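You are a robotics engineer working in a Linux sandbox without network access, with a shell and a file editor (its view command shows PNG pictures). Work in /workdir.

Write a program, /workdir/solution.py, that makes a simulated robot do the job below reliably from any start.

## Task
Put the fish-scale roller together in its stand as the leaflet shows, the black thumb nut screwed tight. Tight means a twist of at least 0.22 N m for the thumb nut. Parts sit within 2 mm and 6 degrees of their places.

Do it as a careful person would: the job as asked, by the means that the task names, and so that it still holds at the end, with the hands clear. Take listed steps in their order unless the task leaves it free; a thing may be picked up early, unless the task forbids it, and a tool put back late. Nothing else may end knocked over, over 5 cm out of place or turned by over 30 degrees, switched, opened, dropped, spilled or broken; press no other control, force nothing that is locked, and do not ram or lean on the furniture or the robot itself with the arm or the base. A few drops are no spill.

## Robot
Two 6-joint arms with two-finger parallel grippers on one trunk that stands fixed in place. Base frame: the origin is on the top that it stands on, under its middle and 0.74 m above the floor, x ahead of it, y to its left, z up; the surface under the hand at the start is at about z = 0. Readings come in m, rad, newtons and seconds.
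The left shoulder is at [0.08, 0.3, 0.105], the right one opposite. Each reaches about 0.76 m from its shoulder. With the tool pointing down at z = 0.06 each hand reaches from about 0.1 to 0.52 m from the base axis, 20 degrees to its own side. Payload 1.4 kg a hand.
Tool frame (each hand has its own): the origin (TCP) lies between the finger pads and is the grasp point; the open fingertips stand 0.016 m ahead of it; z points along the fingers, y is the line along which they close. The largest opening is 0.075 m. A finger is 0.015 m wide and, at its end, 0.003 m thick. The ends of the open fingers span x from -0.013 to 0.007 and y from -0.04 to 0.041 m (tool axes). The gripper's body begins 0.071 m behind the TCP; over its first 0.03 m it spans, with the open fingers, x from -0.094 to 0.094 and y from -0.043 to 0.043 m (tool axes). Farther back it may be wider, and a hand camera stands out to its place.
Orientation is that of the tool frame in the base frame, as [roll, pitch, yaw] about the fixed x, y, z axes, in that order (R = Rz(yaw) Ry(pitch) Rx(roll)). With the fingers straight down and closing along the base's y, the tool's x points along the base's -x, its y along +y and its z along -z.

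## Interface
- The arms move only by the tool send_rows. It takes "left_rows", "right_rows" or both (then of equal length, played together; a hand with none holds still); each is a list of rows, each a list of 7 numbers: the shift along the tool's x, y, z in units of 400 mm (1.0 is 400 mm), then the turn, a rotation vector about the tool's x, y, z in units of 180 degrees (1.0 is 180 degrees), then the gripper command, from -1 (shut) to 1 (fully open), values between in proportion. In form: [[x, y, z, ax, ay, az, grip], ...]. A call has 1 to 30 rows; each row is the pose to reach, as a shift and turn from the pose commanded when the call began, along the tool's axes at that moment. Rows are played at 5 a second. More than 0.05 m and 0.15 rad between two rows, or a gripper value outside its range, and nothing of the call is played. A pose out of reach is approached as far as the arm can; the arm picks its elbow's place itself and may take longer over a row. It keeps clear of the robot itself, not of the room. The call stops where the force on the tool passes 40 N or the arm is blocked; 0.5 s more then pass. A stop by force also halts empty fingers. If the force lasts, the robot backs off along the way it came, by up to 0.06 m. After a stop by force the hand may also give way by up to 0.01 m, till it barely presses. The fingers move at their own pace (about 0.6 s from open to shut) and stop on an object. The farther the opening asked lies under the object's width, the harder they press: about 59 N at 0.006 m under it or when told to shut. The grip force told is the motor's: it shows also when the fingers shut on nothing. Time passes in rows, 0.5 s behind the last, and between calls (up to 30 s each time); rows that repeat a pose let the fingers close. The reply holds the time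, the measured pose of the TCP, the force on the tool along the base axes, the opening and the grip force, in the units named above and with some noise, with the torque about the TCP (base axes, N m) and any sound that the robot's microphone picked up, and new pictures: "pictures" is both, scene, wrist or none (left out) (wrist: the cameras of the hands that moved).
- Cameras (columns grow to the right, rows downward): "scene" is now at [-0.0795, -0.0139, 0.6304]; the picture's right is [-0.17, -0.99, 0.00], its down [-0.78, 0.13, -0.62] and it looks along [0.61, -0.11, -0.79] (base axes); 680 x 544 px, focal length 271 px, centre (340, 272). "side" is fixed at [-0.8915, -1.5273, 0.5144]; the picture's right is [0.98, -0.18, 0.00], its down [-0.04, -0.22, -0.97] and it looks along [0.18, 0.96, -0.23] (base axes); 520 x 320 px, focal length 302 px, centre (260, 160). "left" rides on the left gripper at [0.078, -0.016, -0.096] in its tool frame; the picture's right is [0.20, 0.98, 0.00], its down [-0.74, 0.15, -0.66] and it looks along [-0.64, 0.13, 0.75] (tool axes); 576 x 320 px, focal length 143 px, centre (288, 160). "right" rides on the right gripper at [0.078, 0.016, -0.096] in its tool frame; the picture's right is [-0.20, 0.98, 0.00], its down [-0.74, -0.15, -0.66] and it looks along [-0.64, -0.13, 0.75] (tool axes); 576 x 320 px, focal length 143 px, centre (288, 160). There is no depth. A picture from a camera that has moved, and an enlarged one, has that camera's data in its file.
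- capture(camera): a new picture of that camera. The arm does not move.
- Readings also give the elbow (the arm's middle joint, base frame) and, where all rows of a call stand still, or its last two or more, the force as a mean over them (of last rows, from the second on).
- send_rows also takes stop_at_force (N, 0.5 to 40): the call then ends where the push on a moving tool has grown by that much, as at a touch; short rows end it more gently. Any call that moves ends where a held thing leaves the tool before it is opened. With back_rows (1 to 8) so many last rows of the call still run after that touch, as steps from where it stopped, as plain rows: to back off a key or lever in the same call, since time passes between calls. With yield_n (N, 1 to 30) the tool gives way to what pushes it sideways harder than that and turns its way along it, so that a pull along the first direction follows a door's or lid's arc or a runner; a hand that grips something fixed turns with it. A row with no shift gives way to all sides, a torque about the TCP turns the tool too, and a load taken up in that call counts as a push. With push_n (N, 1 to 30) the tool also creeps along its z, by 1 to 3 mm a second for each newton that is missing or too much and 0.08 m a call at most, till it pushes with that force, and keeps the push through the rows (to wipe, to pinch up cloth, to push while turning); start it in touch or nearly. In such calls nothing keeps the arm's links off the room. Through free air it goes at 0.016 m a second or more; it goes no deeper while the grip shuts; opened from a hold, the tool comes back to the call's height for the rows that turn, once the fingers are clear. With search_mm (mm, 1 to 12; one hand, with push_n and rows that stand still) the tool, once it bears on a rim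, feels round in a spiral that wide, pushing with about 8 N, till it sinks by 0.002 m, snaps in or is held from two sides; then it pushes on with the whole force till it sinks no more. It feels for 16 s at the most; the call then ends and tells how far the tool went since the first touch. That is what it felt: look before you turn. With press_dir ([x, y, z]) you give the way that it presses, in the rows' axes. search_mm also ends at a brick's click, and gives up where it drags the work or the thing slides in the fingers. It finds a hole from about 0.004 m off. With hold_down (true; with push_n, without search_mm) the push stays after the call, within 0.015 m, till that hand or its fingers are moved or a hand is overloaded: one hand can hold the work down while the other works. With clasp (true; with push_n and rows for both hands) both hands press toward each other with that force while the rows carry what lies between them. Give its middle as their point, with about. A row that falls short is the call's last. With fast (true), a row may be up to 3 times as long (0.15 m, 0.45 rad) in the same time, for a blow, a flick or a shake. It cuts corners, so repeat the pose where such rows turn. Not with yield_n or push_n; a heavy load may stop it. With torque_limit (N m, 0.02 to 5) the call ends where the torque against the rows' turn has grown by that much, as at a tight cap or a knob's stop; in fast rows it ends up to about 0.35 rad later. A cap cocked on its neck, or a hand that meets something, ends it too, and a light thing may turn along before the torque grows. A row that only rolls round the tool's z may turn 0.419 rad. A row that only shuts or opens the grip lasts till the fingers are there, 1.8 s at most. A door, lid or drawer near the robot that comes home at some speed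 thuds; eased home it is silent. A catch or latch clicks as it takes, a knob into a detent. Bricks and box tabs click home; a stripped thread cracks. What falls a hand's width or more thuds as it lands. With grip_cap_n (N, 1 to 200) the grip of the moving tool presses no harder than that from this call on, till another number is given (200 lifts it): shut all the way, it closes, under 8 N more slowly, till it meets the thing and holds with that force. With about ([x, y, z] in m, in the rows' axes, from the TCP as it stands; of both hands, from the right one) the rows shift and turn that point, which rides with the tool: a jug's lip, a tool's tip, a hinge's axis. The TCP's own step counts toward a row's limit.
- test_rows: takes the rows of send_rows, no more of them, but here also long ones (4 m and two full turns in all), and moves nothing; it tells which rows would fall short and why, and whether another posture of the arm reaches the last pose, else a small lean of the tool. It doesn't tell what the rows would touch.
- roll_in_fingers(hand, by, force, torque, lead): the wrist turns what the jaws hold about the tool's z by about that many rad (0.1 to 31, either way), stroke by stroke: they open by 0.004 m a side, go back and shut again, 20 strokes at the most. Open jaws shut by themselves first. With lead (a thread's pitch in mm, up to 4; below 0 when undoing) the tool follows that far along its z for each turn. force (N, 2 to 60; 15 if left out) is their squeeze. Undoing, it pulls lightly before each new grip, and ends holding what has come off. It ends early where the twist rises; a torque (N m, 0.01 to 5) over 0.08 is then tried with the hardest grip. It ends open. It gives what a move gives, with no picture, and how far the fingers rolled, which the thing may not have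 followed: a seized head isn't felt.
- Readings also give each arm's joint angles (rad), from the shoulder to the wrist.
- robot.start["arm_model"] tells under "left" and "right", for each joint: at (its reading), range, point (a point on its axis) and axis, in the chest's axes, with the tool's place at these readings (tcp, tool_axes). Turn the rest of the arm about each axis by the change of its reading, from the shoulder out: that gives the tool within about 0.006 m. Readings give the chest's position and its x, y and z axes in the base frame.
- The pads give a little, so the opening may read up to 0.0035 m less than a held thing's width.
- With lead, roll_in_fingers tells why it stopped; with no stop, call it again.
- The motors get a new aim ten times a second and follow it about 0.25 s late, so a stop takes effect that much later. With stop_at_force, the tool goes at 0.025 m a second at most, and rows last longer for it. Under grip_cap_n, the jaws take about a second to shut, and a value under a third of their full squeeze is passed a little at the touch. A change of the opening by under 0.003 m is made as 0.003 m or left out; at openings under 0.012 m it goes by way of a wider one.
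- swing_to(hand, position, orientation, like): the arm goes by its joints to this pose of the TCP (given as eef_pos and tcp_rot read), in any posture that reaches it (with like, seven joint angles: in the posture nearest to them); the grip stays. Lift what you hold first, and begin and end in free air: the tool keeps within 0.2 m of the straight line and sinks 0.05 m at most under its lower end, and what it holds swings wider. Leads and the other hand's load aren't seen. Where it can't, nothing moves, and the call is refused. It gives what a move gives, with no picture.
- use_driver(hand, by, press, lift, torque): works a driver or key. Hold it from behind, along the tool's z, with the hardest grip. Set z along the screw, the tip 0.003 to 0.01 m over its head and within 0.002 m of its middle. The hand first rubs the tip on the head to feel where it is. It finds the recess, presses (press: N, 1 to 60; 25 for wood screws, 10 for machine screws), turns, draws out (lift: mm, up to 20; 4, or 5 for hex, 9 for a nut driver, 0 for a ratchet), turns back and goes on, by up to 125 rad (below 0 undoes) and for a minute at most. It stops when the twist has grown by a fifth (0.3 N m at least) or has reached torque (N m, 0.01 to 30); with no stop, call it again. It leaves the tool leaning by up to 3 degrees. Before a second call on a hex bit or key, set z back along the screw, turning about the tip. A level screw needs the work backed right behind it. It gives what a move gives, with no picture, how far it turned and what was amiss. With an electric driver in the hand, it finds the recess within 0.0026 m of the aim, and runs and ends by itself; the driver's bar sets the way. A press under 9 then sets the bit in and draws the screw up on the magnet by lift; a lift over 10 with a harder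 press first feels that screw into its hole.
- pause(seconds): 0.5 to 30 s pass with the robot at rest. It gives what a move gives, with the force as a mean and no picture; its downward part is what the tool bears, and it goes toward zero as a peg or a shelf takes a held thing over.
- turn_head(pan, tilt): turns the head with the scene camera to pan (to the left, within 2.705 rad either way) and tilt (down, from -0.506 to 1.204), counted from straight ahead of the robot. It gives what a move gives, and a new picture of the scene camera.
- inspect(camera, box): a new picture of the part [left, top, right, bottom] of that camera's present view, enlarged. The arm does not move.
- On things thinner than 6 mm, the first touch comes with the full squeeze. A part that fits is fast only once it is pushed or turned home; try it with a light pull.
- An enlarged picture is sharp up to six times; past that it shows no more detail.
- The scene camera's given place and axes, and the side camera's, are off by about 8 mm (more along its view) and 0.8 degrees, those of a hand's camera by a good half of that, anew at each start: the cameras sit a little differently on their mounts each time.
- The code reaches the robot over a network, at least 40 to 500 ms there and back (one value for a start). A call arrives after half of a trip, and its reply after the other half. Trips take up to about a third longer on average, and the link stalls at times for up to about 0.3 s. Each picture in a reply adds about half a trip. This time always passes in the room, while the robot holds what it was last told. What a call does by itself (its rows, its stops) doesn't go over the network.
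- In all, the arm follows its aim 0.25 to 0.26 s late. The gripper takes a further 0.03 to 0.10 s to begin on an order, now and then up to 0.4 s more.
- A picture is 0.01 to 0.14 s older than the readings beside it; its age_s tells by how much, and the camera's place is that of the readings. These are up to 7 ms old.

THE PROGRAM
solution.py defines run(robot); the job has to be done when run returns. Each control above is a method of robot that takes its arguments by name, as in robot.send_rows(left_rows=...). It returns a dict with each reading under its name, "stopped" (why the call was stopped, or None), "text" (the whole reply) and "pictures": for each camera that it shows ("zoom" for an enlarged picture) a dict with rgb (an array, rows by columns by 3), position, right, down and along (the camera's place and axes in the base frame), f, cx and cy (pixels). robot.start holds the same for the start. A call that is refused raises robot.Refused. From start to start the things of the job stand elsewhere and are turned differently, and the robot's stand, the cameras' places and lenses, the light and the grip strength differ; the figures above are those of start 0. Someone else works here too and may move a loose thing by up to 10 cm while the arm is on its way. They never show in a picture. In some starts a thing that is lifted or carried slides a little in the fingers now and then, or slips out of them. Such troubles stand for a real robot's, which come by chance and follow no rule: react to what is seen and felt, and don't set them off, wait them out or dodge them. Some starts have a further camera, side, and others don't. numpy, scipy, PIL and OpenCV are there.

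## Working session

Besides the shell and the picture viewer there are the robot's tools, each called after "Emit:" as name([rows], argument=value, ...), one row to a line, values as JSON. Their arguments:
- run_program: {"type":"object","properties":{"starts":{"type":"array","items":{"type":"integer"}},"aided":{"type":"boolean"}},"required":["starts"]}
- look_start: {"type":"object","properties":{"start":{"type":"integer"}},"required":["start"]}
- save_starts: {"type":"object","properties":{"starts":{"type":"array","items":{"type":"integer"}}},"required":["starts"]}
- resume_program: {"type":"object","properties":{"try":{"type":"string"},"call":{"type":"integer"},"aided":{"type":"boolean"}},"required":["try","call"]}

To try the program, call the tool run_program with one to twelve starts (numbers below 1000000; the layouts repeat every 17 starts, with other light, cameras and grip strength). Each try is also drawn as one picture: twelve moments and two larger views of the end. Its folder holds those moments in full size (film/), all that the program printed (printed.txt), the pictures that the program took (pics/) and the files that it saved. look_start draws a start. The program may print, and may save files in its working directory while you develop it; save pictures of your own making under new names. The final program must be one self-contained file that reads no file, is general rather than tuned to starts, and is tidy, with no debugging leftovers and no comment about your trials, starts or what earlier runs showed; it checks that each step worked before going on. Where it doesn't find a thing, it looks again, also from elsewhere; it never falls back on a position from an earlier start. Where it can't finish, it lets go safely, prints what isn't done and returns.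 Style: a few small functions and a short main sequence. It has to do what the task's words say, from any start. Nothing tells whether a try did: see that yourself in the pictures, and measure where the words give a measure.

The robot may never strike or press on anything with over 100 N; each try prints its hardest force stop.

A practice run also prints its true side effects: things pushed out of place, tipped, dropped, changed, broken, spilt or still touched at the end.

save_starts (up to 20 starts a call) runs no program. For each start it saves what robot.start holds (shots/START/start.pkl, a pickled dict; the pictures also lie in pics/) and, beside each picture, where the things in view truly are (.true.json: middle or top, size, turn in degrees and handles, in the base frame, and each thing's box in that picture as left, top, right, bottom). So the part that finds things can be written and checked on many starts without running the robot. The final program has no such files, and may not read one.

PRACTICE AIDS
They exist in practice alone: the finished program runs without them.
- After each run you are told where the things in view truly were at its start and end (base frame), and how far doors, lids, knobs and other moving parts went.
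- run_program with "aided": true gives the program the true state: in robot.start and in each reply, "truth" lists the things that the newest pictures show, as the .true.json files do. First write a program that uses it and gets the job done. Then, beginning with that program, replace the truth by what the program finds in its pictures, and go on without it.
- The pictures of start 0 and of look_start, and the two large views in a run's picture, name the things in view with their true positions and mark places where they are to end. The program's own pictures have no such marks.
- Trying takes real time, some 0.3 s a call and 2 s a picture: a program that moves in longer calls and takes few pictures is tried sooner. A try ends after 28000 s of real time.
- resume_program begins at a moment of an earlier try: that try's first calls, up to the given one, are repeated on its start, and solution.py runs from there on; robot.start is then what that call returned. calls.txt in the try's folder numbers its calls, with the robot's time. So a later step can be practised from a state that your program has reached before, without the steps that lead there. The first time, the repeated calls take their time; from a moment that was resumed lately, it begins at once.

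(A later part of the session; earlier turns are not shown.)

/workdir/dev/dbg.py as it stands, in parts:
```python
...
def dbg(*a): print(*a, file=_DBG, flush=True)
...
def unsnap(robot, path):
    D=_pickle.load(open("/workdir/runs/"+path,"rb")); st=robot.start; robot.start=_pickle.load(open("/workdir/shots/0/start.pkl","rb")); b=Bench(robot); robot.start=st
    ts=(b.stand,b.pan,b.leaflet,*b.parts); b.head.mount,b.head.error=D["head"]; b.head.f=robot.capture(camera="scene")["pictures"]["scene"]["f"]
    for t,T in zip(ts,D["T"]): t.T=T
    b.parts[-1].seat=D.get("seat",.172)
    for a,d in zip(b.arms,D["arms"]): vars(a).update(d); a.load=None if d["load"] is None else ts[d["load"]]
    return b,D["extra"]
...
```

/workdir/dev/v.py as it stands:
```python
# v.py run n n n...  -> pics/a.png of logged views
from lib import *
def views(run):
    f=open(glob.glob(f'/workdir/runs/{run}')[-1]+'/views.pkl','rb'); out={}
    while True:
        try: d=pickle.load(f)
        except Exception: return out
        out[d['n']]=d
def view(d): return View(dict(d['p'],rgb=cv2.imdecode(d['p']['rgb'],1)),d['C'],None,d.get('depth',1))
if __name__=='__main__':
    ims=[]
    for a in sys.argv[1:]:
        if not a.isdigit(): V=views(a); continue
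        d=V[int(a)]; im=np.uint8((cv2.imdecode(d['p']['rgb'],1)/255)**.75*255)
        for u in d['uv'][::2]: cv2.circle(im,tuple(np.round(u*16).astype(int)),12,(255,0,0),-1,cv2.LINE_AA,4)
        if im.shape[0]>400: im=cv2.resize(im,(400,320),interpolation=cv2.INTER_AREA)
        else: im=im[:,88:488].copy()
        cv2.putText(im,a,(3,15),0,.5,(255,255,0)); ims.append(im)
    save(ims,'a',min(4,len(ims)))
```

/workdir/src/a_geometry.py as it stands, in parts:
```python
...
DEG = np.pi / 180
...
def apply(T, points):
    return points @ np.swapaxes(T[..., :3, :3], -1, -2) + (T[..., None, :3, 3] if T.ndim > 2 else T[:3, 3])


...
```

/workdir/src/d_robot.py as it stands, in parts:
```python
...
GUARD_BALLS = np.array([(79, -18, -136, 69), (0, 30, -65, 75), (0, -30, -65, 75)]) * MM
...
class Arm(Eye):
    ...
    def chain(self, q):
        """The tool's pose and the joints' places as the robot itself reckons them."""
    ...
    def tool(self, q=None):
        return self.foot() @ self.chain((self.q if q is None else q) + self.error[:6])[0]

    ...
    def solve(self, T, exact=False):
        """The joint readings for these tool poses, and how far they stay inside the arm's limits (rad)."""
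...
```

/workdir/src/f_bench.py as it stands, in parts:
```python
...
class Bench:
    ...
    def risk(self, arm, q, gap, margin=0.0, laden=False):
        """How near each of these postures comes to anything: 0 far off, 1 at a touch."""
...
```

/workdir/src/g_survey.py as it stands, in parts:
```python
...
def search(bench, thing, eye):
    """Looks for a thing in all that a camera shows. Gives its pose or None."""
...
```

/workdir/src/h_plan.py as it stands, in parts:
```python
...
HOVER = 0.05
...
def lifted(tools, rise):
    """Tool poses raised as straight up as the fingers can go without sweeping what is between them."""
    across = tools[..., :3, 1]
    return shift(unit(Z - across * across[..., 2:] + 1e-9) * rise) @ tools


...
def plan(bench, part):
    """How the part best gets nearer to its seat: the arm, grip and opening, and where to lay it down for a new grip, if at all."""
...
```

View /workdir/pics/a.png

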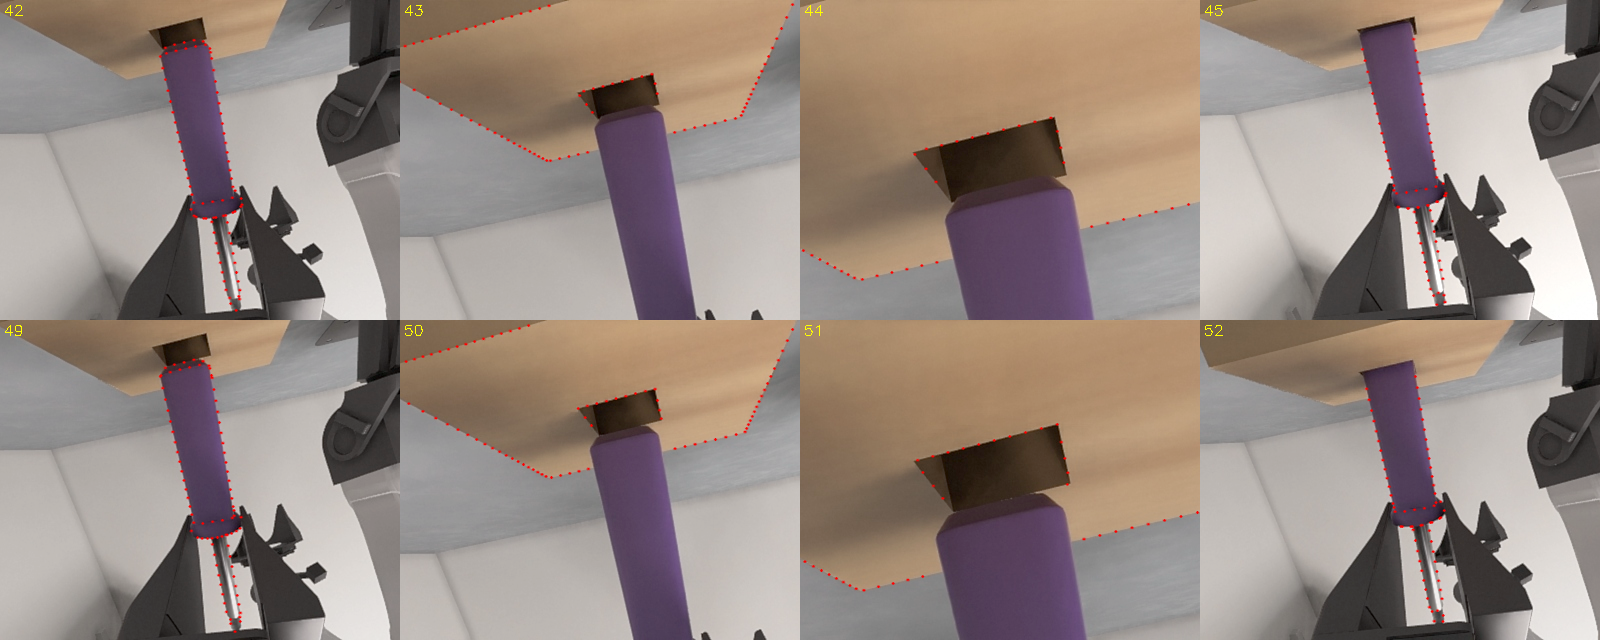

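```bash
cd /workdir; for d in runs/031_start{17,20,22,24,25,26,30,32,33}; do echo == $d $(grep "plan handle" $d/dbg.txt | tail -1); grep -B2 -m2 -e "lower 0.011 " -e "lower 0.0015" $d/dbg.txt | cut -c1-100 | tail -3; done; echo; python3 - <<'E'
import glob,re,collections
c=collections.Counter()
for d in glob.glob('runs/031*'):
    name=None
    for l in open(d+'/dbg.txt'):
        if l.startswith('plan'): name=' '.join(l.split()[1:3]).replace(' left','').replace(' right','')
        if l.startswith('  lower 0') or l.startswith('  lower -'):
            m=[float(x) for x in re.search(r'\[(.*?)\]',l)[1].split()]
            bad=m[5]>4 or (m[3]**2+m[4]**2)**.5>5 or (m[0]**2+m[1]**2)**.5>4
            c[name,bad]+=1
            if bad and name!='handle': print(d[-2:],name,l.strip())
print(c)
E
```

```text
== runs/031_start17 plan handle left 0.56 pick 0.27 band 0 lean 60 open 0.056 tilt 1
   ease [ -1.   1.  -6. -16.   5.  -0.] [-0.3 -0.8  0.3] [ 2.   2.4 -0.8]
  measure handle left 0.93 0.73 [ 0.  -0.2 -0.   0.1 -0.   0. ] #36 t570
  lower 0.011 [ 0.2 -0.  -0.2 -0.2  1.1  0.4] [ 2.   2.4 -0.8]
== runs/031_start20 plan handle left 0.70 pick 0.34 band 0 lean 60 open 0.056 tilt 83
   ease [-1.  2. -6. -0.  6.  6.] [0.1 0.7 0. ] [ 0.3 -1.3 -0.4]
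  measure handle left 0.97 0.68 [-0.2 -0.1 -0.   0.2 -0.4  0. ] #39 t741
  lower 0.0015 [-0.2 -0.2 -0.   1.  -0.2  0.1] [ 0.3 -1.3 -0.4]
== runs/031_start22 plan handle left 0.56 pick 0.27 band 0 lean 60 open 0.056 tilt 1
   ease [  3.  -6.  -6. -13.   2.   4.] [ 0.1  0.1 -0. ] [ 0.9 -2.1 -0.3]
  measure handle left 0.77 0.68 [-0.1 -0.3 -0.   0.2 -0.2 -0. ] #33 t662
  lower 0.0015 [-0.1 -0.2 -0.2  0.2 -0.2 -0. ] [ 0.9 -2.1 -0.3]
== runs/031_start24 plan handle right 1.36 pick 1.04 band 1 lean 60 open 0.022 tilt 90
   ease [ 2. -8. -6. -9.  6.  2.] [ 1.3  0.6 -0.4] [-1.4 -2.7 -1.6]
  measure handle right 0.96 0.54 [ 0.1  0.2  0.  -0.8  0.3  0.1] #44 t806
  lower 0.0015 [ 0.1  0.1 -0.   0.3 -0.8 -0.3] [-1.4 -2.7 -1.6]
== runs/031_start25 plan handle right 1.01 pick 0.05 band 0 lean 80 open 0.056 tilt 59
   ease [ -3.  -7.  -5. -12.  -1.   2.] [-0.5  1.1  3.1] [-0.8 -1.8 -1. ]
  measure handle right 0.91 0.57 [ 0.4  0.3  0.  -0.5  0.9 -0.2] #67 t761
  lower 0.0015 [-0.   0.1  0.   1.1  0.2  2.9] [-0.8 -1.8 -1. ]
== runs/031_start26 plan handle left 0.61 pick 0.32 band 0 lean 60 open 0.056 tilt 1
   ease [  5.   0.  -2. -12.   8.   6.] [0.5 0.5 2. ] [-1.5 -1.8  1.2]
  measure handle left 0.91 0.71 [-0.3 -0.1 -0.   0.2 -0.8  0. ] #33 t850
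  lower 0.0015 [-0.4 -0.1 -0.1  0.7 -1.4  2.1] [-1.5 -1.8  1.2]
== runs/031_start30 plan handle right 0.56 pick 0.28 band 0 lean 60 open 0.056 tilt 1
   ease [-1. -5. -5. -6.  1.  3.] [ 0.3 -0.2  1.1] [ 0.  -0.9  0.6]
  measure handle right 0.91 0.70 [-0.  -0.7 30.   2.4  2.   0.9] #42 t507
  lower 0.0015 [ 0.2 -0.9 29.9  3.   2.4  2. ] [ 0.  -0.9  0.6]
== runs/031_start32 plan handle right 0.60 pick 0.31 band 0 lean 60 open 0.056 tilt 2
   ease [  0.  -8.  -5. -11.  -5.   2.] [ 0.8  0.5 -0.8] [-1.5 -2.1 -1.8]
  measure handle right 0.93 0.69 [-0.7  0.3  0.  -0.2 -0.7  0.2] #32 t667
  lower 0.0015 [-0.7  0.1  0.1  1.  -0.6 -0.6] [-1.5 -2.1 -1.8]
== runs/031_start33 plan handle left 0.79 pick 0.48 band 0 lean 60 open 0.056 tilt 91
   ease [-3. -3. -4. -7. -2. -2.] [-0.2 -1.8  2. ] [ 1.3  1.1 -0.3]
  measure handle left 0.83 0.73 [ 1.   1.5  0.  -1.6  1.1  0. ] #78 t896
  lower 0.011 [ 0.8  1.2 -0.3 -0.2 -0.9  2.1] [ 1.3  1.1 -0.3]

30 upper stitch lower 0.0015 [-0.2 -1.3 -0.2  3.2 -1.4  6.7] [1.5 3.9 4.8]
30 thumb nut lower -0.002 [-1.1  0.9 -0.1 -3.1 -2.6  6.3] [ 0.5 -0.6  4.4]
33 lower stitch lower 0.071 [-0.8 -1.7 -0.2  4.6 -2.   7.4] [ 0.3 -1.1  1.9]
33 lower stitch lower 0.071 [-1.  -2.  -0.2  5.5 -3.   6.8] [0.2 0.4 1. ]
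33 scale drum lower 0.04 [-1.   1.9  0.1 -5.  -2.2  8.9] [-2.1  2.6  1.9]
25 lower stitch lower 0.071 [ 0.6  2.   0.4 -5.5  1.8  8.2] [ 0.7 -0.1  2.1]
25 lower stitch lower 0.071 [ 0.7  1.8  0.4 -4.4  0.9  8.8] [-0.4 -1.2  1.5]
25 scale drum lower 0.053 [-1.5 -0.5 -0.2  0.9 -2.5  6.2] [-0.5 -0.3  1.1]
Counter({('handle', True): 47, ('handle', False): 29, ('scale drum', False): 28, ('lower stitch', False): 27, ('narrow spacer', False): 27, ('wide spacer', False): 27, ('upper stitch', False): 19, ('thumb nut', False): 9, ('lower stitch', True): 4, ('scale drum', True): 2, ('upper stitch', True): 1, ('thumb nut', True): 1})
```

```bash
cd /workdir; grep -A32 "plan lower stitch" runs/031_start33/dbg.txt | tail -33 | grep -v ease | cut -c1-130; grep -A4 calibrated runs/031_start{33,25}/dbg.txt | cut -c1-200 | grep -v measure;  grep -A50 "plan lower stitch" runs/031_start25/dbg.txt | tail -51 | grep -v ease | cut -c1-130
```

```text
plan lower stitch disc left 1.36 pick 0.75 band 0 lean 40 open 0.072 tilt 0 
  measure lower stitch disc left 0.93 1.00 [-0.2  0.2  0.  -2.6 -1.8  4.4] #90 t924
  measure lower stitch disc left 0.95 1.00 [-0.3 -0.   0.   1.4 -0.1  1. ] #91 t929
  measure lower stitch disc left 0.96 1.00 [ 0.1 -0.1  0.   0.2  0.6 -0.8] #92 t933
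  measure lower stitch disc left 0.96 1.00 [-0.1 -0.1  0.   0.1 -1.   0.3] #93 t936
  gripped 0.0459 [-0.7  1.9 -1.2] 37.5
  measure lower stitch disc left 0.92 0.97 [-0.   0.2  0.  -0.6 -0.2  0.2] #94 t949
  measure lower stitch disc left 0.89 0.97 [ 0.1  0.  -0.   0.3 -0.3 -0.2] #95 t954
  measure stand left 0.82 1.00 [-2.2  0.7  0.6 -2.8 -3.5  1.4] #96 t955 #97 t955
  line up [ 1.51  1.35  0.    8.99 -3.39  9.85] [ 1.6 -1.2  1.3]
  measure lower stitch disc left 0.89 0.97 [ 0.  -0.  -0.   0.1 -0.1 -0. ] #98 t961
  measure stand left 0.86 0.99 [-0.1 -0.2  1.3  0.7 -1.1 -0.6] #99 t962 #100 t962
  line up [-0.16 -0.13  0.   -0.39 -0.12  1.87] [-0.8 -0.9 -1.4]
  measure lower stitch disc left 0.88 0.97 [-0. -0. -0.  0.  0. -0.] #101 t970
  lower 0.071 [-0.8 -1.7 -0.2  4.6 -2.   7.4] [ 0.3 -1.1  1.9]
  measure lower stitch disc left 0.90 0.97 [ 0.1  0.  -0.  -0.1  0.2  0. ] #102 t976
  measure stand left 0.88 1.00 [ 0.1  0.  -0.8  1.   1.4 -0.1] #103 t977 #104 t977
  line up [-0.51 -1.79  0.    5.81 -1.98 10.42] [-0.8 -0.4 -1. ]
  measure lower stitch disc left 0.88 0.97 [-0.  -0.  -0.   0.  -0.1 -0. ] #105 t983
  measure stand left 0.89 0.98 [-0.2 -0.1 -0.8 -1.1 -0.9  0.3] #106 t984 #107 t984
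  line up [-0.18  0.1   0.   -0.16 -0.04  0.99] [-0.6  1.7 -1.2]
  measure lower stitch disc left 0.87 0.97 [-0.  -0.1  0.  -0.   0.1  0. ] #108 t992
  lower 0.071 [-1.  -2.  -0.2  5.5 -3.   6.8] [0.2 0.4 1. ]
runs/031_start33/dbg.txt:calibrated 66.81726766662091 17 [301.19 109.37   0.  ] 
runs/031_start33/dbg.txt-[ 5.04  4.83  8.97  5.76 -4.87  4.7 ] 
runs/031_start33/dbg.txt-[-16.87  -5.39  -7.8   13.31 -59.65  45.7   18.04 -19.49   0.1   -1.13   7.14  -7.67  -1.14  -2.4   -3.87  -0.06   3.19  -3.47] 
runs/031_start33/dbg.txt-[ -1.43  -4.7   -9.94 -60.21  10.54 -21.38 -12.97 -14.54  -0.01 -19.75   5.61  -4.21  -2.29   0.28   0.61  -1.45  -1.04   3.73]
--
runs/031_start25/dbg.txt:calibrated 68.7793388697058 17 [330.27 238.34   0.  ] 
runs/031_start25/dbg.txt-[-4.26 -8.11  3.26  0.89  3.16  1.94] 
runs/031_start25/dbg.txt-[ -5.47 -11.32   5.37  18.61 -15.66  45.14   4.98  -0.47   0.04   2.05   3.12  -3.06  -3.2   -2.11  -1.04  -2.81   1.24 -11.06] 
runs/031_start25/dbg.txt-[ -8.8    8.36  -3.47  23.85 -37.93 -19.29  -8.96 -17.07  -0.06   4.36   0.22  -2.05   4.01  -8.21  -8.96   0.5   -2.24 -12.77]
plan lower stitch disc left 0.94 pick 0.43 band 0 lean 45 open 0.072 tilt 0 
  measure lower stitch disc left 0.95 1.00 [-0.1  0.3  0.  -1.5  1.3  2.8] #78 t788
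  measure lower stitch disc left 0.99 0.99 [-0.2  0.  -0.   0.6 -0.7  0.9] #79 t792
  measure lower stitch disc left 0.90 0.99 [-0.1  0.1 -0.  -0.4  0.   0.2] #80 t796
  measure lower stitch disc left 0.96 0.99 [ 0.2 -0.  -0.   0.6  0.2 -0.7] #81 t799
  gripped 0.0465 [ 1.3 -0.3 -0.3] 37.5
  measure lower stitch disc left 0.92 0.99 [-0.   0.   0.  -0.4 -2.4  0.5] #82 t810
  measure lower stitch disc left 0.94 0.99 [-0.  -0.1  0.  -0.4 -0.1 -0.1] #83 t817
  measure stand left 0.78 1.00 [-0.7 -2.3 -1.1  6.1 -1.8  0.6] #84 t818 #85 t818
  line up [-0.12 -3.31 -0.   -1.6   2.87  8.76] [ 1.5 -1.1  2.5]
  measure lower stitch disc left 0.92 0.99 [-0.   0.  -0.  -0.1 -0.  -0. ] #86 t822
  measure stand left 0.88 0.99 [ 0.1 -0.4 -0.2 -0.5 -0.2 -0.2] #87 t823 #88 t823
  line up [ 0.03 -0.44  0.   -1.04 -1.74 -0.57] [-0.5  1.7 -2.8]
  measure lower stitch disc left 0.91 0.99 [-0. -0.  0. -0. -0. -0.] #89 t827
  measure stand left 0.87 0.99 [-0.  -0.   0.2  0.5 -0.1 -0.3] #90 t828 #91 t828
  line up [-0.19 -0.2  -0.    1.97  0.91 -0.69] [-0.3 -0.2  0.3]
  measure lower stitch disc left 0.91 0.99 [-0.  -0.  -0.   0.1 -0.   0. ] #92 t832
  measure stand left 0.88 1.00 [ 0.   0.1 -0.1 -0.7  0.2 -0.1] #93 t833 #94 t833
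  line up [ 0.03 -0.09  0.   -0.04  0.01  0.5 ] [ 0.1 -0.3  0.2]
  measure lower stitch disc left 0.91 0.99 [-0.  0.  0. -0. -0.  0.] #95 t839
  lower 0.071 [ 0.6  2.   0.4 -5.5  1.8  8.2] [ 0.7 -0.1  2.1]
  measure lower stitch disc left 0.93 0.99 [-0.  0.  0. -0. -0. -0.] #96 t844
  measure stand left 0.82 1.00 [0.1 0.  1.3 0.3 0.9 0.5] #97 t845 #98 t845
  line up [ 0.81  2.12 -0.   -6.58  2.18 12.47] [-0.4 -0.2 -1.3]
  measure lower stitch disc left 0.92 0.99 [-0. -0. -0.  0.  0.  0.] #99 t850
  measure stand left 0.88 1.00 [-0.1 -0.   0.1 -0.3 -0.8 -0.6] #100 t852 #101 t852
  line up [-0.13 -0.15 -0.   -1.05 -0.2   0.58] [0.5 0.5 2.1]
  measure lower stitch disc left 0.91 0.99 [-0.  -0.   0.   0.1  0.   0. ] #102 t858
  lower 0.071 [ 0.7  1.8  0.4 -4.4  0.9  8.8] [-0.4 -1.2  1.5]
  measure lower stitch disc left 0.91 0.99 [-0. -0.  0.  0.  0.  0.] #103 t863
  measure stand left 0.84 1.00 [-0.1 -0.1  0.   0.3  0.   1.1] #104 t864 #105 t864
  line up [ 0.64  1.72 -0.   -3.75  0.41 11.33] [ 0.5 -1.6  0.4]
  measure lower stitch disc left 0.92 0.99 [-0. -0. -0. -0. -0. -0.] #106 t869
  measure stand left 0.88 0.99 [ 0.1 -0.   0.2  0.3  0.8 -0.8] #107 t870 #108 t870
  line up [-0.03  0.1   0.    0.63 -1.11  1.15] [-0.7 -0.4  1.2]
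  measure lower stitch disc left 0.88 0.88 [-0. -0.  0.  0. -0. -0.] #109 t875
```

```bash
cd /workdir/dev; python3 v.py '031*33' 98 99 100 101 '031*25' 92 93 94 95
```

```text
(no output)
```

View /workdir/pics/a.png

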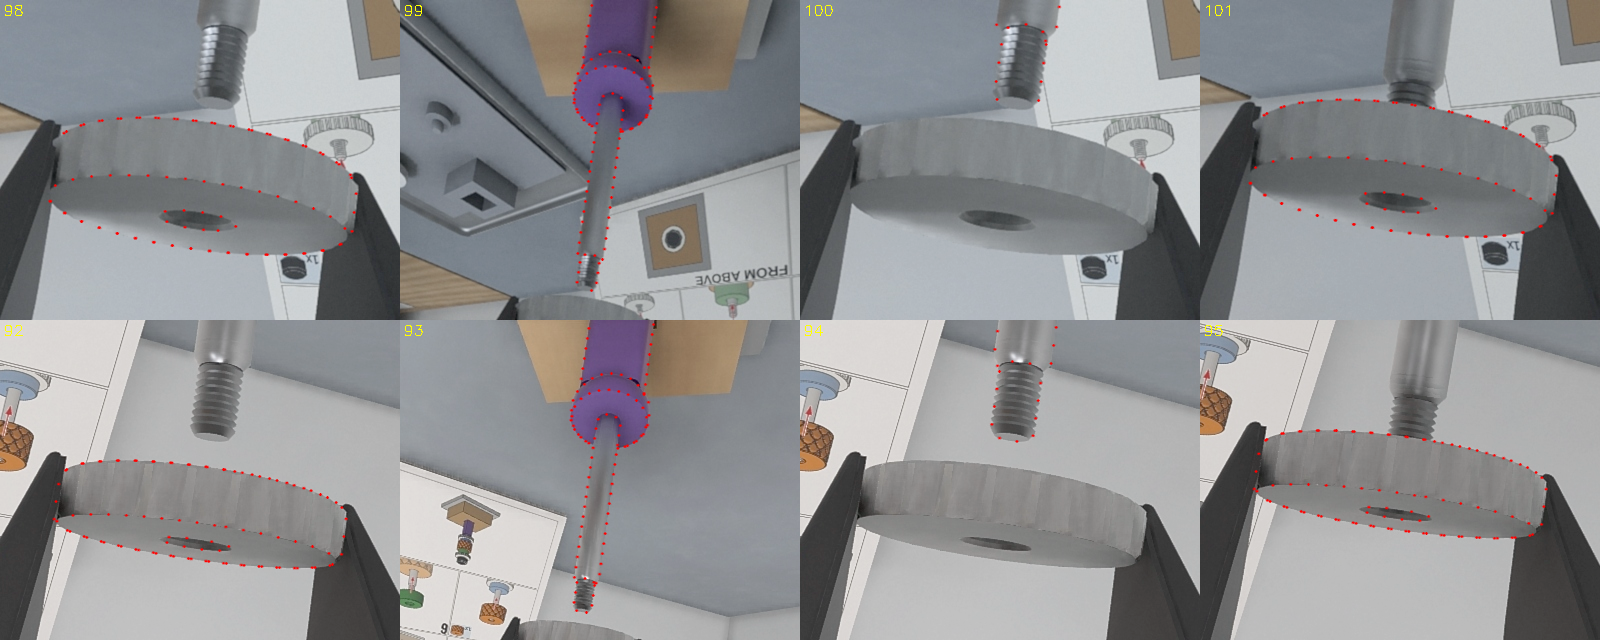

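```bash
cd /workdir; grep -v -e sight -e search -e "measure .* scene" runs/031_start18/dbg.txt | cut -c1-150 | tail -n +6 | head -70; cat runs/031_start18/printed.txt; ls runs/031_start18
```

```text
look round 162.9 0 [144.  58.  -0.] [473. 321.   2.] [ 396. -146.   -3.] [498. -48.   9.]
look round 162.9 0 [144.  58.  -0.] [ 395. -146.   -2.] [498. -48.   9.] [ 437. -175.   16.] [ 325. -117.   19.] [ 179. -141.    4.] [ 306. -326.    9
plan handle left 0.60 pick 0.28 band 0 lean 60 open 0.056 tilt 2 
  measure handle left 0.88 0.99 [-1.   0.1  3.3  5.  -4.  -2.6] #10 t592
   ease [-1.  2. -3. -1. -2.  1.] [-0.5 -0.2  1.3] [ 0.5 -0.1  0.3]
  measure handle left 0.85 0.99 [1.2 0.5 1.5 1.2 2.4 2. ] #11 t596
   ease [ 0.  3. -3. -3. -1.  2.] [-0.3  0.7  0.8] [-0.2 -1.6 -1. ]
  measure handle left 0.81 0.99 [ 0.1  0.   0.6 -1.  -0.7  0.1] #12 t599
   ease [ 0.  0.  1. -7. -1.  2.] [0.2 0.4 0.8] [-0.9  0.1  0.1]
  measure handle left 0.83 0.99 [ 0.3 -0.   0.2  1.2  1.2 -0.2] #13 t603
  gripped 0.031 [ 2.2 -1.7  0.2] 33.0
TROUBLE stopped in row 13 (left hand): the held thing left the tool; the commanded pose is now the measured one
   ease [  1. -12.  -1. -20.  -6.  -3.] [-0.7  2.3 -8.9] [-0.3 -0.7 -0.6]
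look round 277.7 0 [144.  58.  -0.] [ 396. -146.   -3.] None [ 437. -175.   16.] [ 325. -117.   19.] [ 179. -141.    4.] [ 306. -326.    9.] [383. -84
  measure handle left 0.55 0.86 [-2.8 -3.5 28.8  0.8 15.7 -9. ] #22 t657
  measure stand left 1.00 0.95 [-0.4  0.6 -0.2 -4.5 -1.5 -1.5] #23 t660 #24 t660
  line up [ -1.91 -13.96  35.36  53.08  35.68   7.15] [9.9 3.9 0.8]
   ease [  27.   -1.   -2.   59. -172.  104.] [44.8  1.7  8.5] [ 7.1  2.9 -2.9]
  measure handle left 0.51 0.87 [ 2.9 -0.6 -0.7  1.5  8.3 -0.4] #25 t669
  measure stand left 1.00 0.69 [-0.2 -0.4  0.   1.  -0.7  0.1] #26 t671 #27 t671
  line up [ -0.11 -12.26   5.67  62.67  -4.43   9.9 ] [ 7.1  2.9 -2.9]
   ease [  25.   -1.    3.   81. -173.  119.] [38.4 -2.7 12.2] [6.4 0.6 0.6]
  measure handle left 0.47 0.83 [ 7.2 -3.8 -7.4  5.2  8.8  0.5] #28 t678
  measure stand left 1.00 0.94 [ 0.1 -0.  -0.1 -0.2  0.4 -0.4] #29 t681 #30 t681
  line up [  3.88 -15.14  -1.44  58.89  -8.64  14.95] [6.4 0.6 0.6]
   ease [  29.    2.    7.   89. -167.  135.] [32.8 -0.6 15.3] [ 5.   1.3 -1.7]
  measure handle left 0.45 0.81 [ 1.6 -5.4  3.9  9.1  1.7  0.1] #31 t687
  measure stand left 0.00 0.00 [ 0. -0.  0.  0.  0.  0.] #32 t689 #33 t689
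TROUBLE the roller is not where it was
   ease [  0.  -2.  -6. -13.  -3.  -2.] [-20.2  -0.5 -12.5] [ 0.4 -1.  -0.7]
TROUBLE there is no place to lay the handle down
   ease [ -1.  -1.  -9. -14.  -3.  -2.] [-11.9   1.2  -7.5] [-1.4 -0.4 -2.2]
look round 345.5 0 [144.  58.  -0.] [ 396. -146.   -3.] None [ 437. -175.   16.] [ 325. -117.   19.] [ 179. -141.    4.] [ 306. -326.    9.] [383. -84
  measure handle left 0.36 0.76 [  2.5   4.6  -1.2 -14.4  -1.9  -0.5] #42 t738
  measure handle left 0.41 0.76 [  7.4   3.8  -0.3 -13.9   0.8   0.4] #43 t743
TROUBLE the handle is not seen in the fingers
   ease [-4. -1. -3. -6. -5. -2.] [-5.  -0.4  0.4] [0.8 0.1 0.4]
TROUBLE there is no place to lay the handle down
   ease [-2. -1. -3. -5. -6. -4.] [-1.3 -0.1  0.2] [-0.4 -0.2  0.4]
look round 391.3 0 [144.  58.  -0.] [ 396. -146.   -3.] None [ 437. -175.   16.] [ 325. -117.   19.] [ 179. -141.    4.] [ 306. -326.    9.] [383. -84
  measure handle left 0.34 0.75 [  3.2   3.5   2.1 -13.    0.4   0.2] #52 t794
  measure handle left 0.37 0.76 [-13.5   5.2  31.7 -19.5 -24.7  -6.9] #53 t797
TROUBLE the handle is not seen in the fingers
   ease [-3. -1. -4.  1. -3.  2.] [-0.8 -0.7  1. ] [-0.9  0.9 -2.4]
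TROUBLE there is no place to lay the handle down
   ease [ -4.  -4.  -3. -13. -12.  -1.] [-0.4  0.4 -2.2] [ 2.2 -0.2 -1.1]
Not done, as there is no place to lay the handle down: handle, lower stitch disc, narrow spacer, scale drum, wide spacer, upper stitch disc, thumb nut
calls.txt
dbg.txt
film
film.png
m
pics
printed.txt
solution.py
state10.pkl
state163.pkl
state278.pkl
state346.pkl
state391.pkl
views.pkl
```

```bash
cd /workdir/dev; python3 v.py '031*18' 13 22 23 25 28 31 42 53; awk '$0 ~ /t=2[2-7][0-9]/ || 1' ../runs/031_start18/calls.txt | sed -n 150,175p | cut -c1-200
```

```text
150 268.1 s test_rows
151 272.3 s send_rows
152 272.6 s test_rows
153 276.7 s send_rows
154 277.7 s swing_to
155 277.9 s inspect
156 278.6 s inspect
157 279.3 s inspect
158 279.9 s inspect
159 280.4 s inspect
160 281.1 s inspect
161 281.7 s inspect
162 282.3 s inspect
163 283.2 s test_rows
164 286.9 s send_rows
165 287.2 s test_rows
166 290.9 s send_rows
167 291.2 s inspect
168 292.0 s inspect
169 292.4 s inspect
170 293.1 s test_rows
171 299.1 s send_rows
172 299.3 s inspect
173 300.1 s inspect
174 300.5 s inspect
175 301.2 s test_rows
```

View /workdir/pics/a.png

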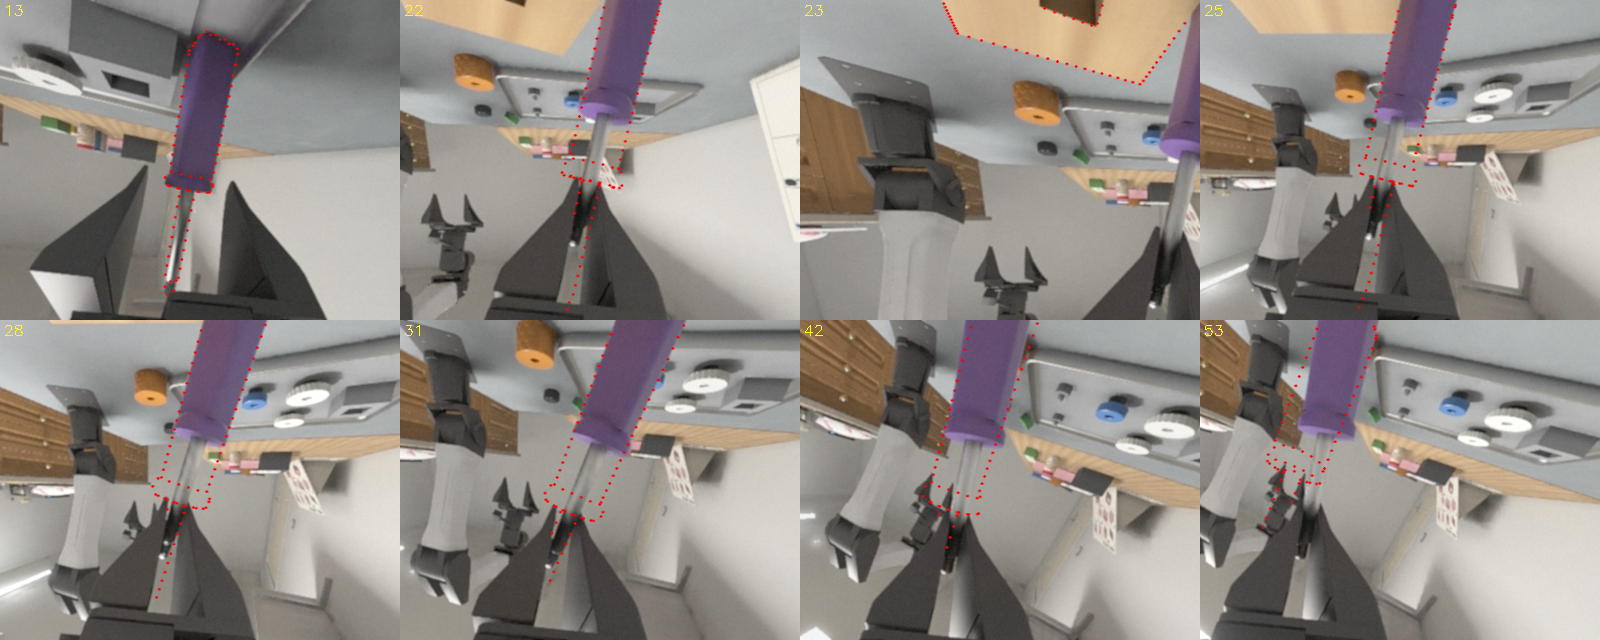

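View /workdir/runs/031_start18/film.png

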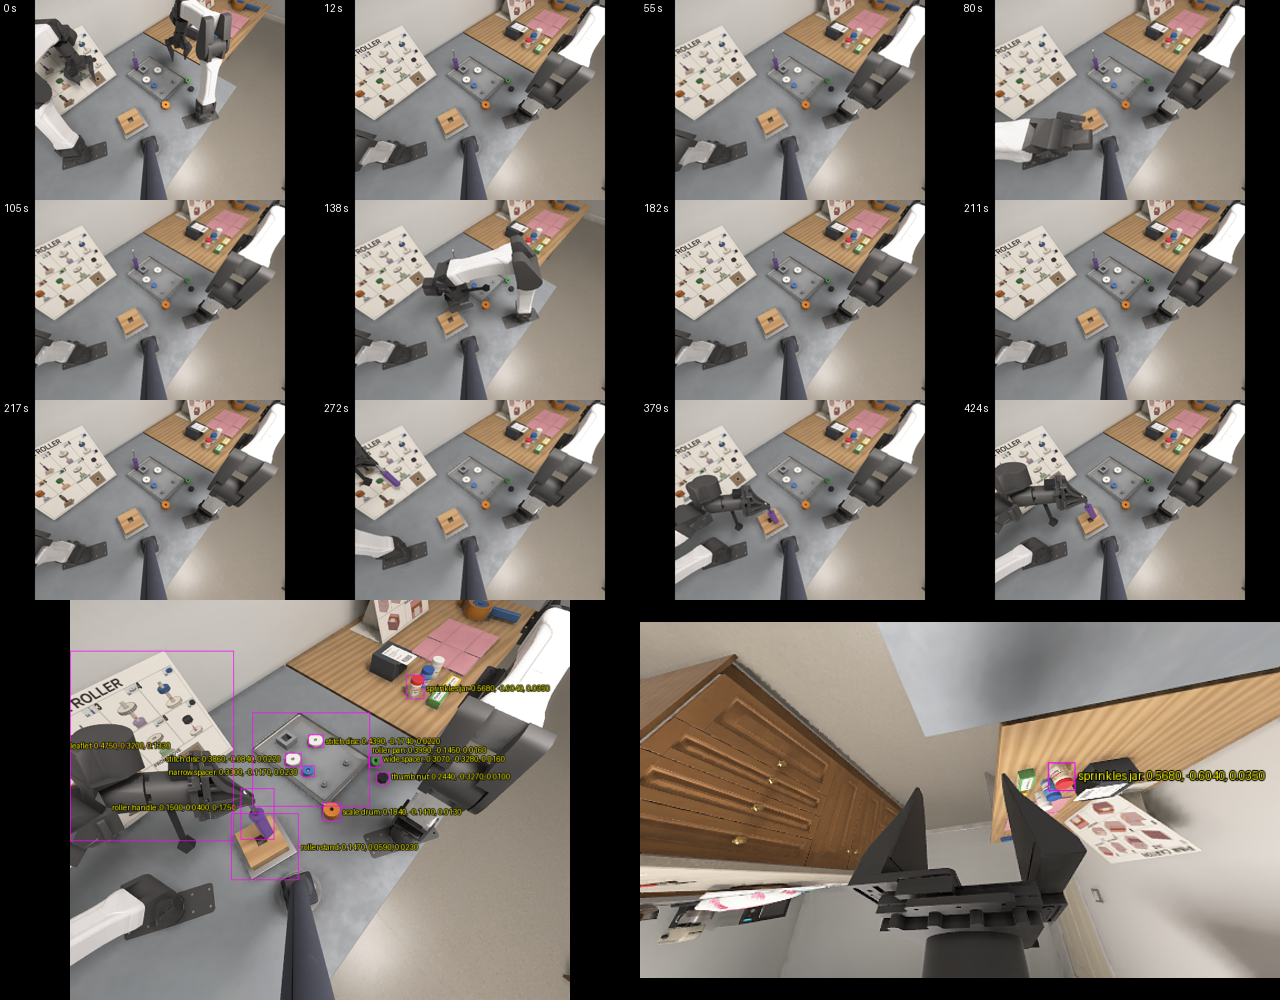

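```bash
cd /workdir; for s in 22 26 30; do echo == $s; grep -e plan -e TROUBLE -e REFUSED -e "look round" -e strokes runs/031_start$s/dbg.txt | cut -c1-235 | awk '/^strokes/{n++} n<2' | sed 's/\(look round[^]]*]\).*/\1/' | tail -n +3; done
```

```text
== 22
look round 83.4 0 [225.  71.   0.]
look round 207.8 0 [216.  83.   0.]
look round 207.8 0 [216.  83.   0.]
plan handle left 0.56 pick 0.27 band 0 lean 60 open 0.056 tilt 1 
look round 344.2 1 [216.  83.   0.]
plan lower stitch disc right 0.95 pick 0.43 band 0 lean 45 open 0.072 tilt 0 
look round 439.6 2 [216.  83.   0.]
plan narrow spacer right 0.92 pick 0.15 band 0 lean 35 open 0.058 tilt 5 
look round 524.6 3 [216.  83.   0.]
plan scale drum right 0.51 pick 0.29 band 0 lean 25 open 0.069 tilt 5 
TROUBLE stopped in row 5 (right hand): the held thing left the tool; the commanded pose is now the measured one
look round 590.8 3 [216.  83.   0.]
plan scale drum left 0.30 pick 0.11 band 0 lean 20 open 0.069 tilt 3 
TROUBLE no clear way
look round 613.4 3 [216.  83.   0.]
plan scale drum left 0.30 pick 0.11 band 0 lean 20 open 0.069 tilt 3 
TROUBLE no clear way
look round 631.6 3 [216.  83.   0.]
plan scale drum left 0.30 pick 0.11 band 0 lean 20 open 0.069 tilt 3 
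TROUBLE no clear way
look round 650.2 3 [216.  83.   0.]
plan scale drum left 0.30 pick 0.11 band 0 lean 20 open 0.069 tilt 3 
TROUBLE no clear way
look round 668.4 3 [216.  83.   0.]
plan scale drum left 0.30 pick 0.11 band 0 lean 20 open 0.069 tilt 3 
TROUBLE no clear way
look round 686.0 3 [216.  83.   0.]
plan scale drum left 0.30 pick 0.11 band 0 lean 20 open 0.069 tilt 3 
look round 774.6 4 [216.  83.   0.]
plan wide spacer left 0.96 pick 0.74 band 1 lean 20 open 0.058 tilt 4 
REFUSED left hand would fall short: row 3, 5, 7, 9, 11, 13, 15, 17, 19, 21 (row 3: the arm would meet the robot's body; short by 0.003 m and 0.017 rad; no clear posture reaches the last pose from here; it doe [ 83.  36.  76.  45.  80. 
TROUBLE the arm cannot go that way
look round 822.3 4 [216.  83.   0.]
plan wide spacer left 1.21 pick 1.05 band 2 lean 30 open 0.046 tilt 0 
REFUSED left hand would fall short: row 5, 7 (row 5: the arm would meet the robot's body; short by 0.003 m and 0.0 rad; another posture of the arm reaches the last pose) [ 82.  28.  88.  31.  80. -15.]
TROUBLE the arm cannot go that way
look round 866.2 4 [216.  83.   0.]
plan wide spacer right 1.27 pick 1.12 band 2 lean 25 open 0.058 tilt 0 
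look round 948.5 5 [216.  83.   0.]
plan upper stitch disc left 0.50 pick 0.42 band 0 lean 20 open 0.072 tilt 0 
look round 1029.5 6 [216.  83.   0.]
plan thumb nut left 0.45 pick 0.28 band 0 lean 20 open 0.058 tilt 5 
look round 1106.6 7 [216.  83.  -0.]
strokes left 23.0 [ 60. -60.]
TROUBLE no clear way
look round 1121.3 7 [216.  83.   0.]
== 26
look round 88.2 0 [330. 241.   0.]
TROUBLE the stand has moved
look round 180.4 0 [318. 180.   0.]
look round 294.8 0 [319. 190.   0.]
look round 294.8 0 [319. 190.   0.]
plan handle left 0.61 pick 0.32 band 0 lean 60 open 0.056 tilt 1 
look round 414.8 1 [319. 190.   0.]
plan lower stitch disc right 0.80 pick 0.27 band 0 lean 45 open 0.072 tilt 0 
look round 503.0 2 [319. 190.   0.]
plan narrow spacer left 0.89 pick 0.09 band 0 lean 30 open 0.058 tilt 5 
TROUBLE no clear way
look round 517.1 2 [319. 190.   0.]
plan narrow spacer left 0.89 pick 0.09 band 0 lean 30 open 0.058 tilt 5 
look round 595.5 3 [319. 190.   0.]
plan scale drum left 0.33 pick 0.12 band 0 lean 20 open 0.069 tilt 0 
look round 665.1 4 [319. 190.   0.]
plan wide spacer left 1.02 pick 0.78 band 1 lean 20 open 0.046 tilt 1 
look round 738.0 5 [319. 190.   0.]
plan upper stitch disc left 0.36 pick 0.27 band 0 lean 20 open 0.072 tilt 0 
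look round 802.0 6 [319. 190.   0.]
plan thumb nut left 0.32 pick 0.13 band 0 lean 20 open 0.058 tilt 4 
look round 876.2 7 [319. 190.   0.]
strokes left 29.000000000000004 [ 60. -60.]
TROUBLE no clear way
look round 887.8 7 [319. 190.   0.]
== 30
look round 126.3 0 [236. 149.   0.]
plan handle right 0.56 pick 0.28 band 0 lean 60 open 0.056 tilt 1 
look round 287.5 1 [236. 149.  -0.]
plan lower stitch disc left 1.04 pick 0.51 band 0 lean 45 open 0.072 tilt 0 
look round 374.6 2 [236. 149.  -0.]
plan narrow spacer right 1.13 pick 0.29 band 0 lean 30 open 0.058 tilt 4 
look round 466.0 3 [236. 149.  -0.]
plan scale drum left 0.34 pick 0.10 band 0 lean 35 open 0.069 tilt 0 
look round 556.5 4 [236. 149.   0.]
plan wide spacer right 10.41 pick 8.26 band 2 lean -30 open 0.058 tilt 1 [211.   9.   7.]
REFUSED right hand would fall short: row 2, 4, 6, 8, 10, 12, 14 (row 2: the arm would meet the robot's body; short by 0.004 m and 0.017 rad; another posture of the arm reaches the last pose) [ -2.   5. 133.  73.  82.  -3.]
TROUBLE the arm cannot go that way
look round 590.7 4 [236. 149.  -0.]
plan wide spacer left 7.78 pick 7.47 band 2 lean 50 open 0.046 tilt 4 
look round 688.3 5 [236. 149.  -0.]
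plan upper stitch disc right 0.63 pick 0.50 band 0 lean 30 open 0.072 tilt 0 
look round 799.8 6 [236. 149.  -0.]
plan thumb nut left 0.50 pick 0.27 band 0 lean 20 open 0.058 tilt 0 
look round 898.6 7 [236. 149.  -0.]
strokes left 29.000000000000004 [ 56. -52.]
TROUBLE no clear way
look round 913.2 7 [236. 149.  -0.]
```

```bash
cd /workdir/dev; cat lib.py | head -40; cat > r1.py <<'E'
from lib import *
import lib
class R:
    start=None
    def capture(s,camera): return {"pictures":{"scene":{"f":271}}}
def load(p): return unsnap(R(),p)[0]
if __name__=='__main__':
  for p,i in (('031_start22/state613.pkl',3),('031_start26/state503.pkl',2)):
    b=load(p); part=b.parts[i]; arm,grip,op,rest=plan(b,part); arm.gap=op
    goal=arm.solve(lifted(part.T@grip,HOVER))[0]
    print(part.T[:3,3],arm.aim/DEG,goal/DEG)
    q=np.linspace(arm.aim,goal,14); print(b.risk(arm,q,op,0),b.risk(arm,q,op,.02),arm.solve(arm.tool(q))[1],abs(arm.solve(arm.tool(q))[0]-q).max(1)*100,sep='\n')
E
python3 r1.py
```

```text
import pickle,json,sys,glob
from PIL import Image
def load_src(*names):
    for n in names:
        for f in sorted(glob.glob(f'/workdir/src/{n}_*.py')): exec(compile(open(f).read(),f,'exec'),globals())
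load_src('a','b','c')
np.set_printoptions(precision=2,suppress=True,linewidth=170)
U=np.array([57.3]*3+[1000]*3)
def draw(view,items,scale=1,screens=()):
    im=cv2.resize((view.rgb*255).astype(np.uint8),None,fx=scale,fy=scale,interpolation=cv2.INTER_CUBIC)
    for shape,T,col in items:
        for u in shape.edges(view,T,screens)[1]: cv2.circle(im,tuple(np.round(((u+0.5)*scale-0.5)*16).astype(int)),10,col,-1,cv2.LINE_AA,4)
    return im
def save(ims,name='a',cols=2):
    h=max(i.shape[0] for i in ims); w=max(i.shape[1] for i in ims)
    ims=[np.pad(i,((0,h-i.shape[0]),(0,w-i.shape[1]),(0,0))) for i in ims]
    while len(ims)%cols: ims.append(ims[0]*0)
    Image.fromarray(np.vstack([np.hstack(ims[i:i+cols]) for i in range(0,len(ims),cols)])).save(f'/workdir/pics/{name}.png')
def things(s): return json.load(open(f'/workdir/shots/{s}/pics/000_scene.true.json'))['things']
def tpose(t,z=0): return pose(Z*t['yaw']*DEG,[*t['centre'][:2],z])
def hull_lines(shape,view,T):
    M=inv(view.T)@T
    return [view.pixels(apply(M,x)) for x in [loop(s.outline(view.pixels(apply(M,s.points)))) for s in shape.solids]+shape.creases]
def sdist(S,E,n):
    a=S[:,0];d=S[:,1]-a; t=(((E[:,None]-a)*d).sum(2)/(d*d).sum(1).clip(1e-9)).clip(0,1)
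    D=E[:,None]-(a+t[...,None]*d); j=(D*D).sum(2).argmin(1); D=D[np.arange(len(E)),j]
    return np.linalg.norm(D,axis=1)*np.sign((D*n).sum(1))
def joint(make,th,ths,items,poses,psig,reaches=(8,5,3,2,2)):
    th=np.array(th,float); th0=th.copy(); P0=[p.copy() for p in poses]; n=len(th); ths=np.array(ths,float); psig=np.array(psig)
    for reach in reaches:
        rows=[];rs=[];ws=[];gs=[]; sh=make(th); shs=[make(th+0.03*e) for e in np.eye(n)]
        for v,k,scr in items:
            T=poses[k]; P,uv,nn=sh.edges(v,T,scr)
            if len(P)<8: continue
            g=np.argmin([abs(sdist(S,uv,nn)) for S in hull_lines(sh,v,T)],0)
            d,w=nearest_edges(v,uv,nn,reach); Jm=np.zeros((len(d),n+6*len(poses))); Jm[:,n+6*k:n+6*k+6]=edge_rates(v,T,P,nn)
            S0=hull_lines(sh,v,T)
            for i in range(n):
                S=hull_lines(shs[i],v,T)
                for gi in np.unique(g): Jm[g==gi,i]=-(sdist(S[gi],uv[g==gi],nn[g==gi])-sdist(S0[gi],uv[g==gi],nn[g==gi]))/0.03Traceback (most recent call last):
  File "/workdir/dev/r1.py", line 9, in <module>
    b=load(p); part=b.parts[i]; arm,grip,op,rest=plan(b,part); arm.gap=op
  File "/workdir/dev/r1.py", line 6, in load
    def load(p): return unsnap(R(),p)[0]
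                        ^^^^^^
NameError: name 'unsnap' is not defined
```

```bash
cd /workdir/dev; head -12 s1.py; sed -i 's/^import lib$/import lib; exec(open("dbg.py").read(),vars(lib)); lib.dbg=print; lib.load_src(*"defghijk"); from lib import */' r1.py; python3 r1.py
```

```text
from lib import *
import lib,time
lib.dbg=lambda *a:0; load_src('d','e','f','g'); from lib import *
class Fake:
    def __init__(s,D):
        s.D=D; s.start=D['start']; p=D['p']; big=cv2.resize(p['rgb'],None,fx=6,fy=6,interpolation=cv2.INTER_CUBIC)
        for z in D['Z']:
            k=6*p['f']/z['f']; M=np.array([[k,0,6*p['cx']-.5-k*(z['cx']-.5)],[0,k,6*p['cy']-.5-k*(z['cy']-.5)]])
            im=cv2.imdecode(z['rgb'],1); m=cv2.warpAffine(im[...,0]*0+255,M,big.shape[1::-1])>60
            big[m]=cv2.warpAffine(im,M,big.shape[1::-1],borderMode=cv2.BORDER_REPLICATE)[m]
        s.big=big
    def capture(s,camera): return {'pictures':{'scene':s.D['p']}}
plan scale drum left 0.30 pick 0.11 band 0 lean 20 open 0.069 tilt 3 
[ 0.16 -0.04  0.01] [-59.02 -19.25  97.22  75.34  89.48  -2.2 ] [ 77.74   7.51 105.5   43.42  98.55  20.02]
[0.   0.   0.   0.   0.   0.   0.   0.   0.   0.   0.12 0.26 0.04 0.  ]
[0.   0.   0.   0.   0.   0.   0.   0.   0.   0.07 2.05 4.52 1.51 0.12]
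[0.22 0.26 0.31 0.35 0.39 0.44 0.48 0.52 0.56 0.61 0.65 0.69 0.74 0.78]
[0.01 0.01 0.01 0.01 0.01 0.01 0.01 0.01 0.01 0.01 0.01 0.01 0.01 0.01]
plan narrow spacer left 0.89 pick 0.09 band 0 lean 30 open 0.058 tilt 5 
[ 0.25 -0.01  0.02] [-57.99 -18.74  97.45  77.86  90.29   0.14] [ 56.93  -1.78 119.11  27.57  91.2    6.39]
[0.   0.   0.   0.   0.   0.   0.   0.02 0.28 0.63 1.2  0.02 0.   0.  ]
[  0.     0.     0.     0.     0.     0.     0.     0.37 219.74  11.45  25.15   0.43   0.01   0.03]
[0.18 0.24 0.31 0.38 0.45 0.51 0.58 0.65 0.72 0.78 0.85 0.92 0.99 0.98]
[0.01 0.01 0.01 0.   0.   0.   0.   0.   0.   0.   0.   0.   0.   0.  ]
```

```bash
cd /workdir/dev; grep -h REFUSED ../runs/0{24,31}*/dbg.txt | sed 's/would fall.*(row [0-9]*://; s/short by.*\[/[/' | sort | uniq | head -30; cat > r2.py <<'E'
from r1 import *
b=load('031_start22/state613.pkl')
for f in glob.glob('../runs/024*/dbg.txt')+glob.glob('../runs/031*/dbg.txt'):
  for l in open(f):
    if l.startswith('REFUSED') and l.strip().endswith(']'):
        arm=b.arms['right' in l[:20]]; q=np.radians([float(x) for x in l.split('[')[-1].strip()[:-1].split()])
        T,J=arm.chain(q); C=apply(T,GUARD_BALLS[:,:3]*(1,arm.side,1))
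        print(arm.name,(q/DEG).round(),(T[:3,3]*1000).round(),(C*1000).round().tolist(),b.risk(arm,q[None],.05))
E
python3 r2.py | head -20
```

```text
REFUSED left hand  the arm would meet the robot's body; [ 82.  28.  88.  31.  80. -15.]
REFUSED left hand  the arm would meet the robot's body; [ 83.  36.  76.  45.  80. -25.]
REFUSED right hand  the arm would meet the robot's body; [ -2.   5. 133.  73.  82.  -3.]
right [ -2.   5. 133.  73.  82.  -3.] [ 151. -282.   44.] [[153.0, -288.0, 202.0], [182.0, -322.0, 95.0], [186.0, -263.0, 103.0]] [0.44]
left [ 83.  36.  76.  45.  80. -25.] [ 108. -180.   45.] [[133.0, -52.0, 135.0], [145.0, -164.0, 105.0], [88.0, -144.0, 103.0]] [0.27]
left [ 82.  28.  88.  31.  80. -15.] [ 110. -183.   60.] [[117.0, -40.0, 128.0], [146.0, -152.0, 114.0], [87.0, -142.0, 114.0]] [0.23]
```

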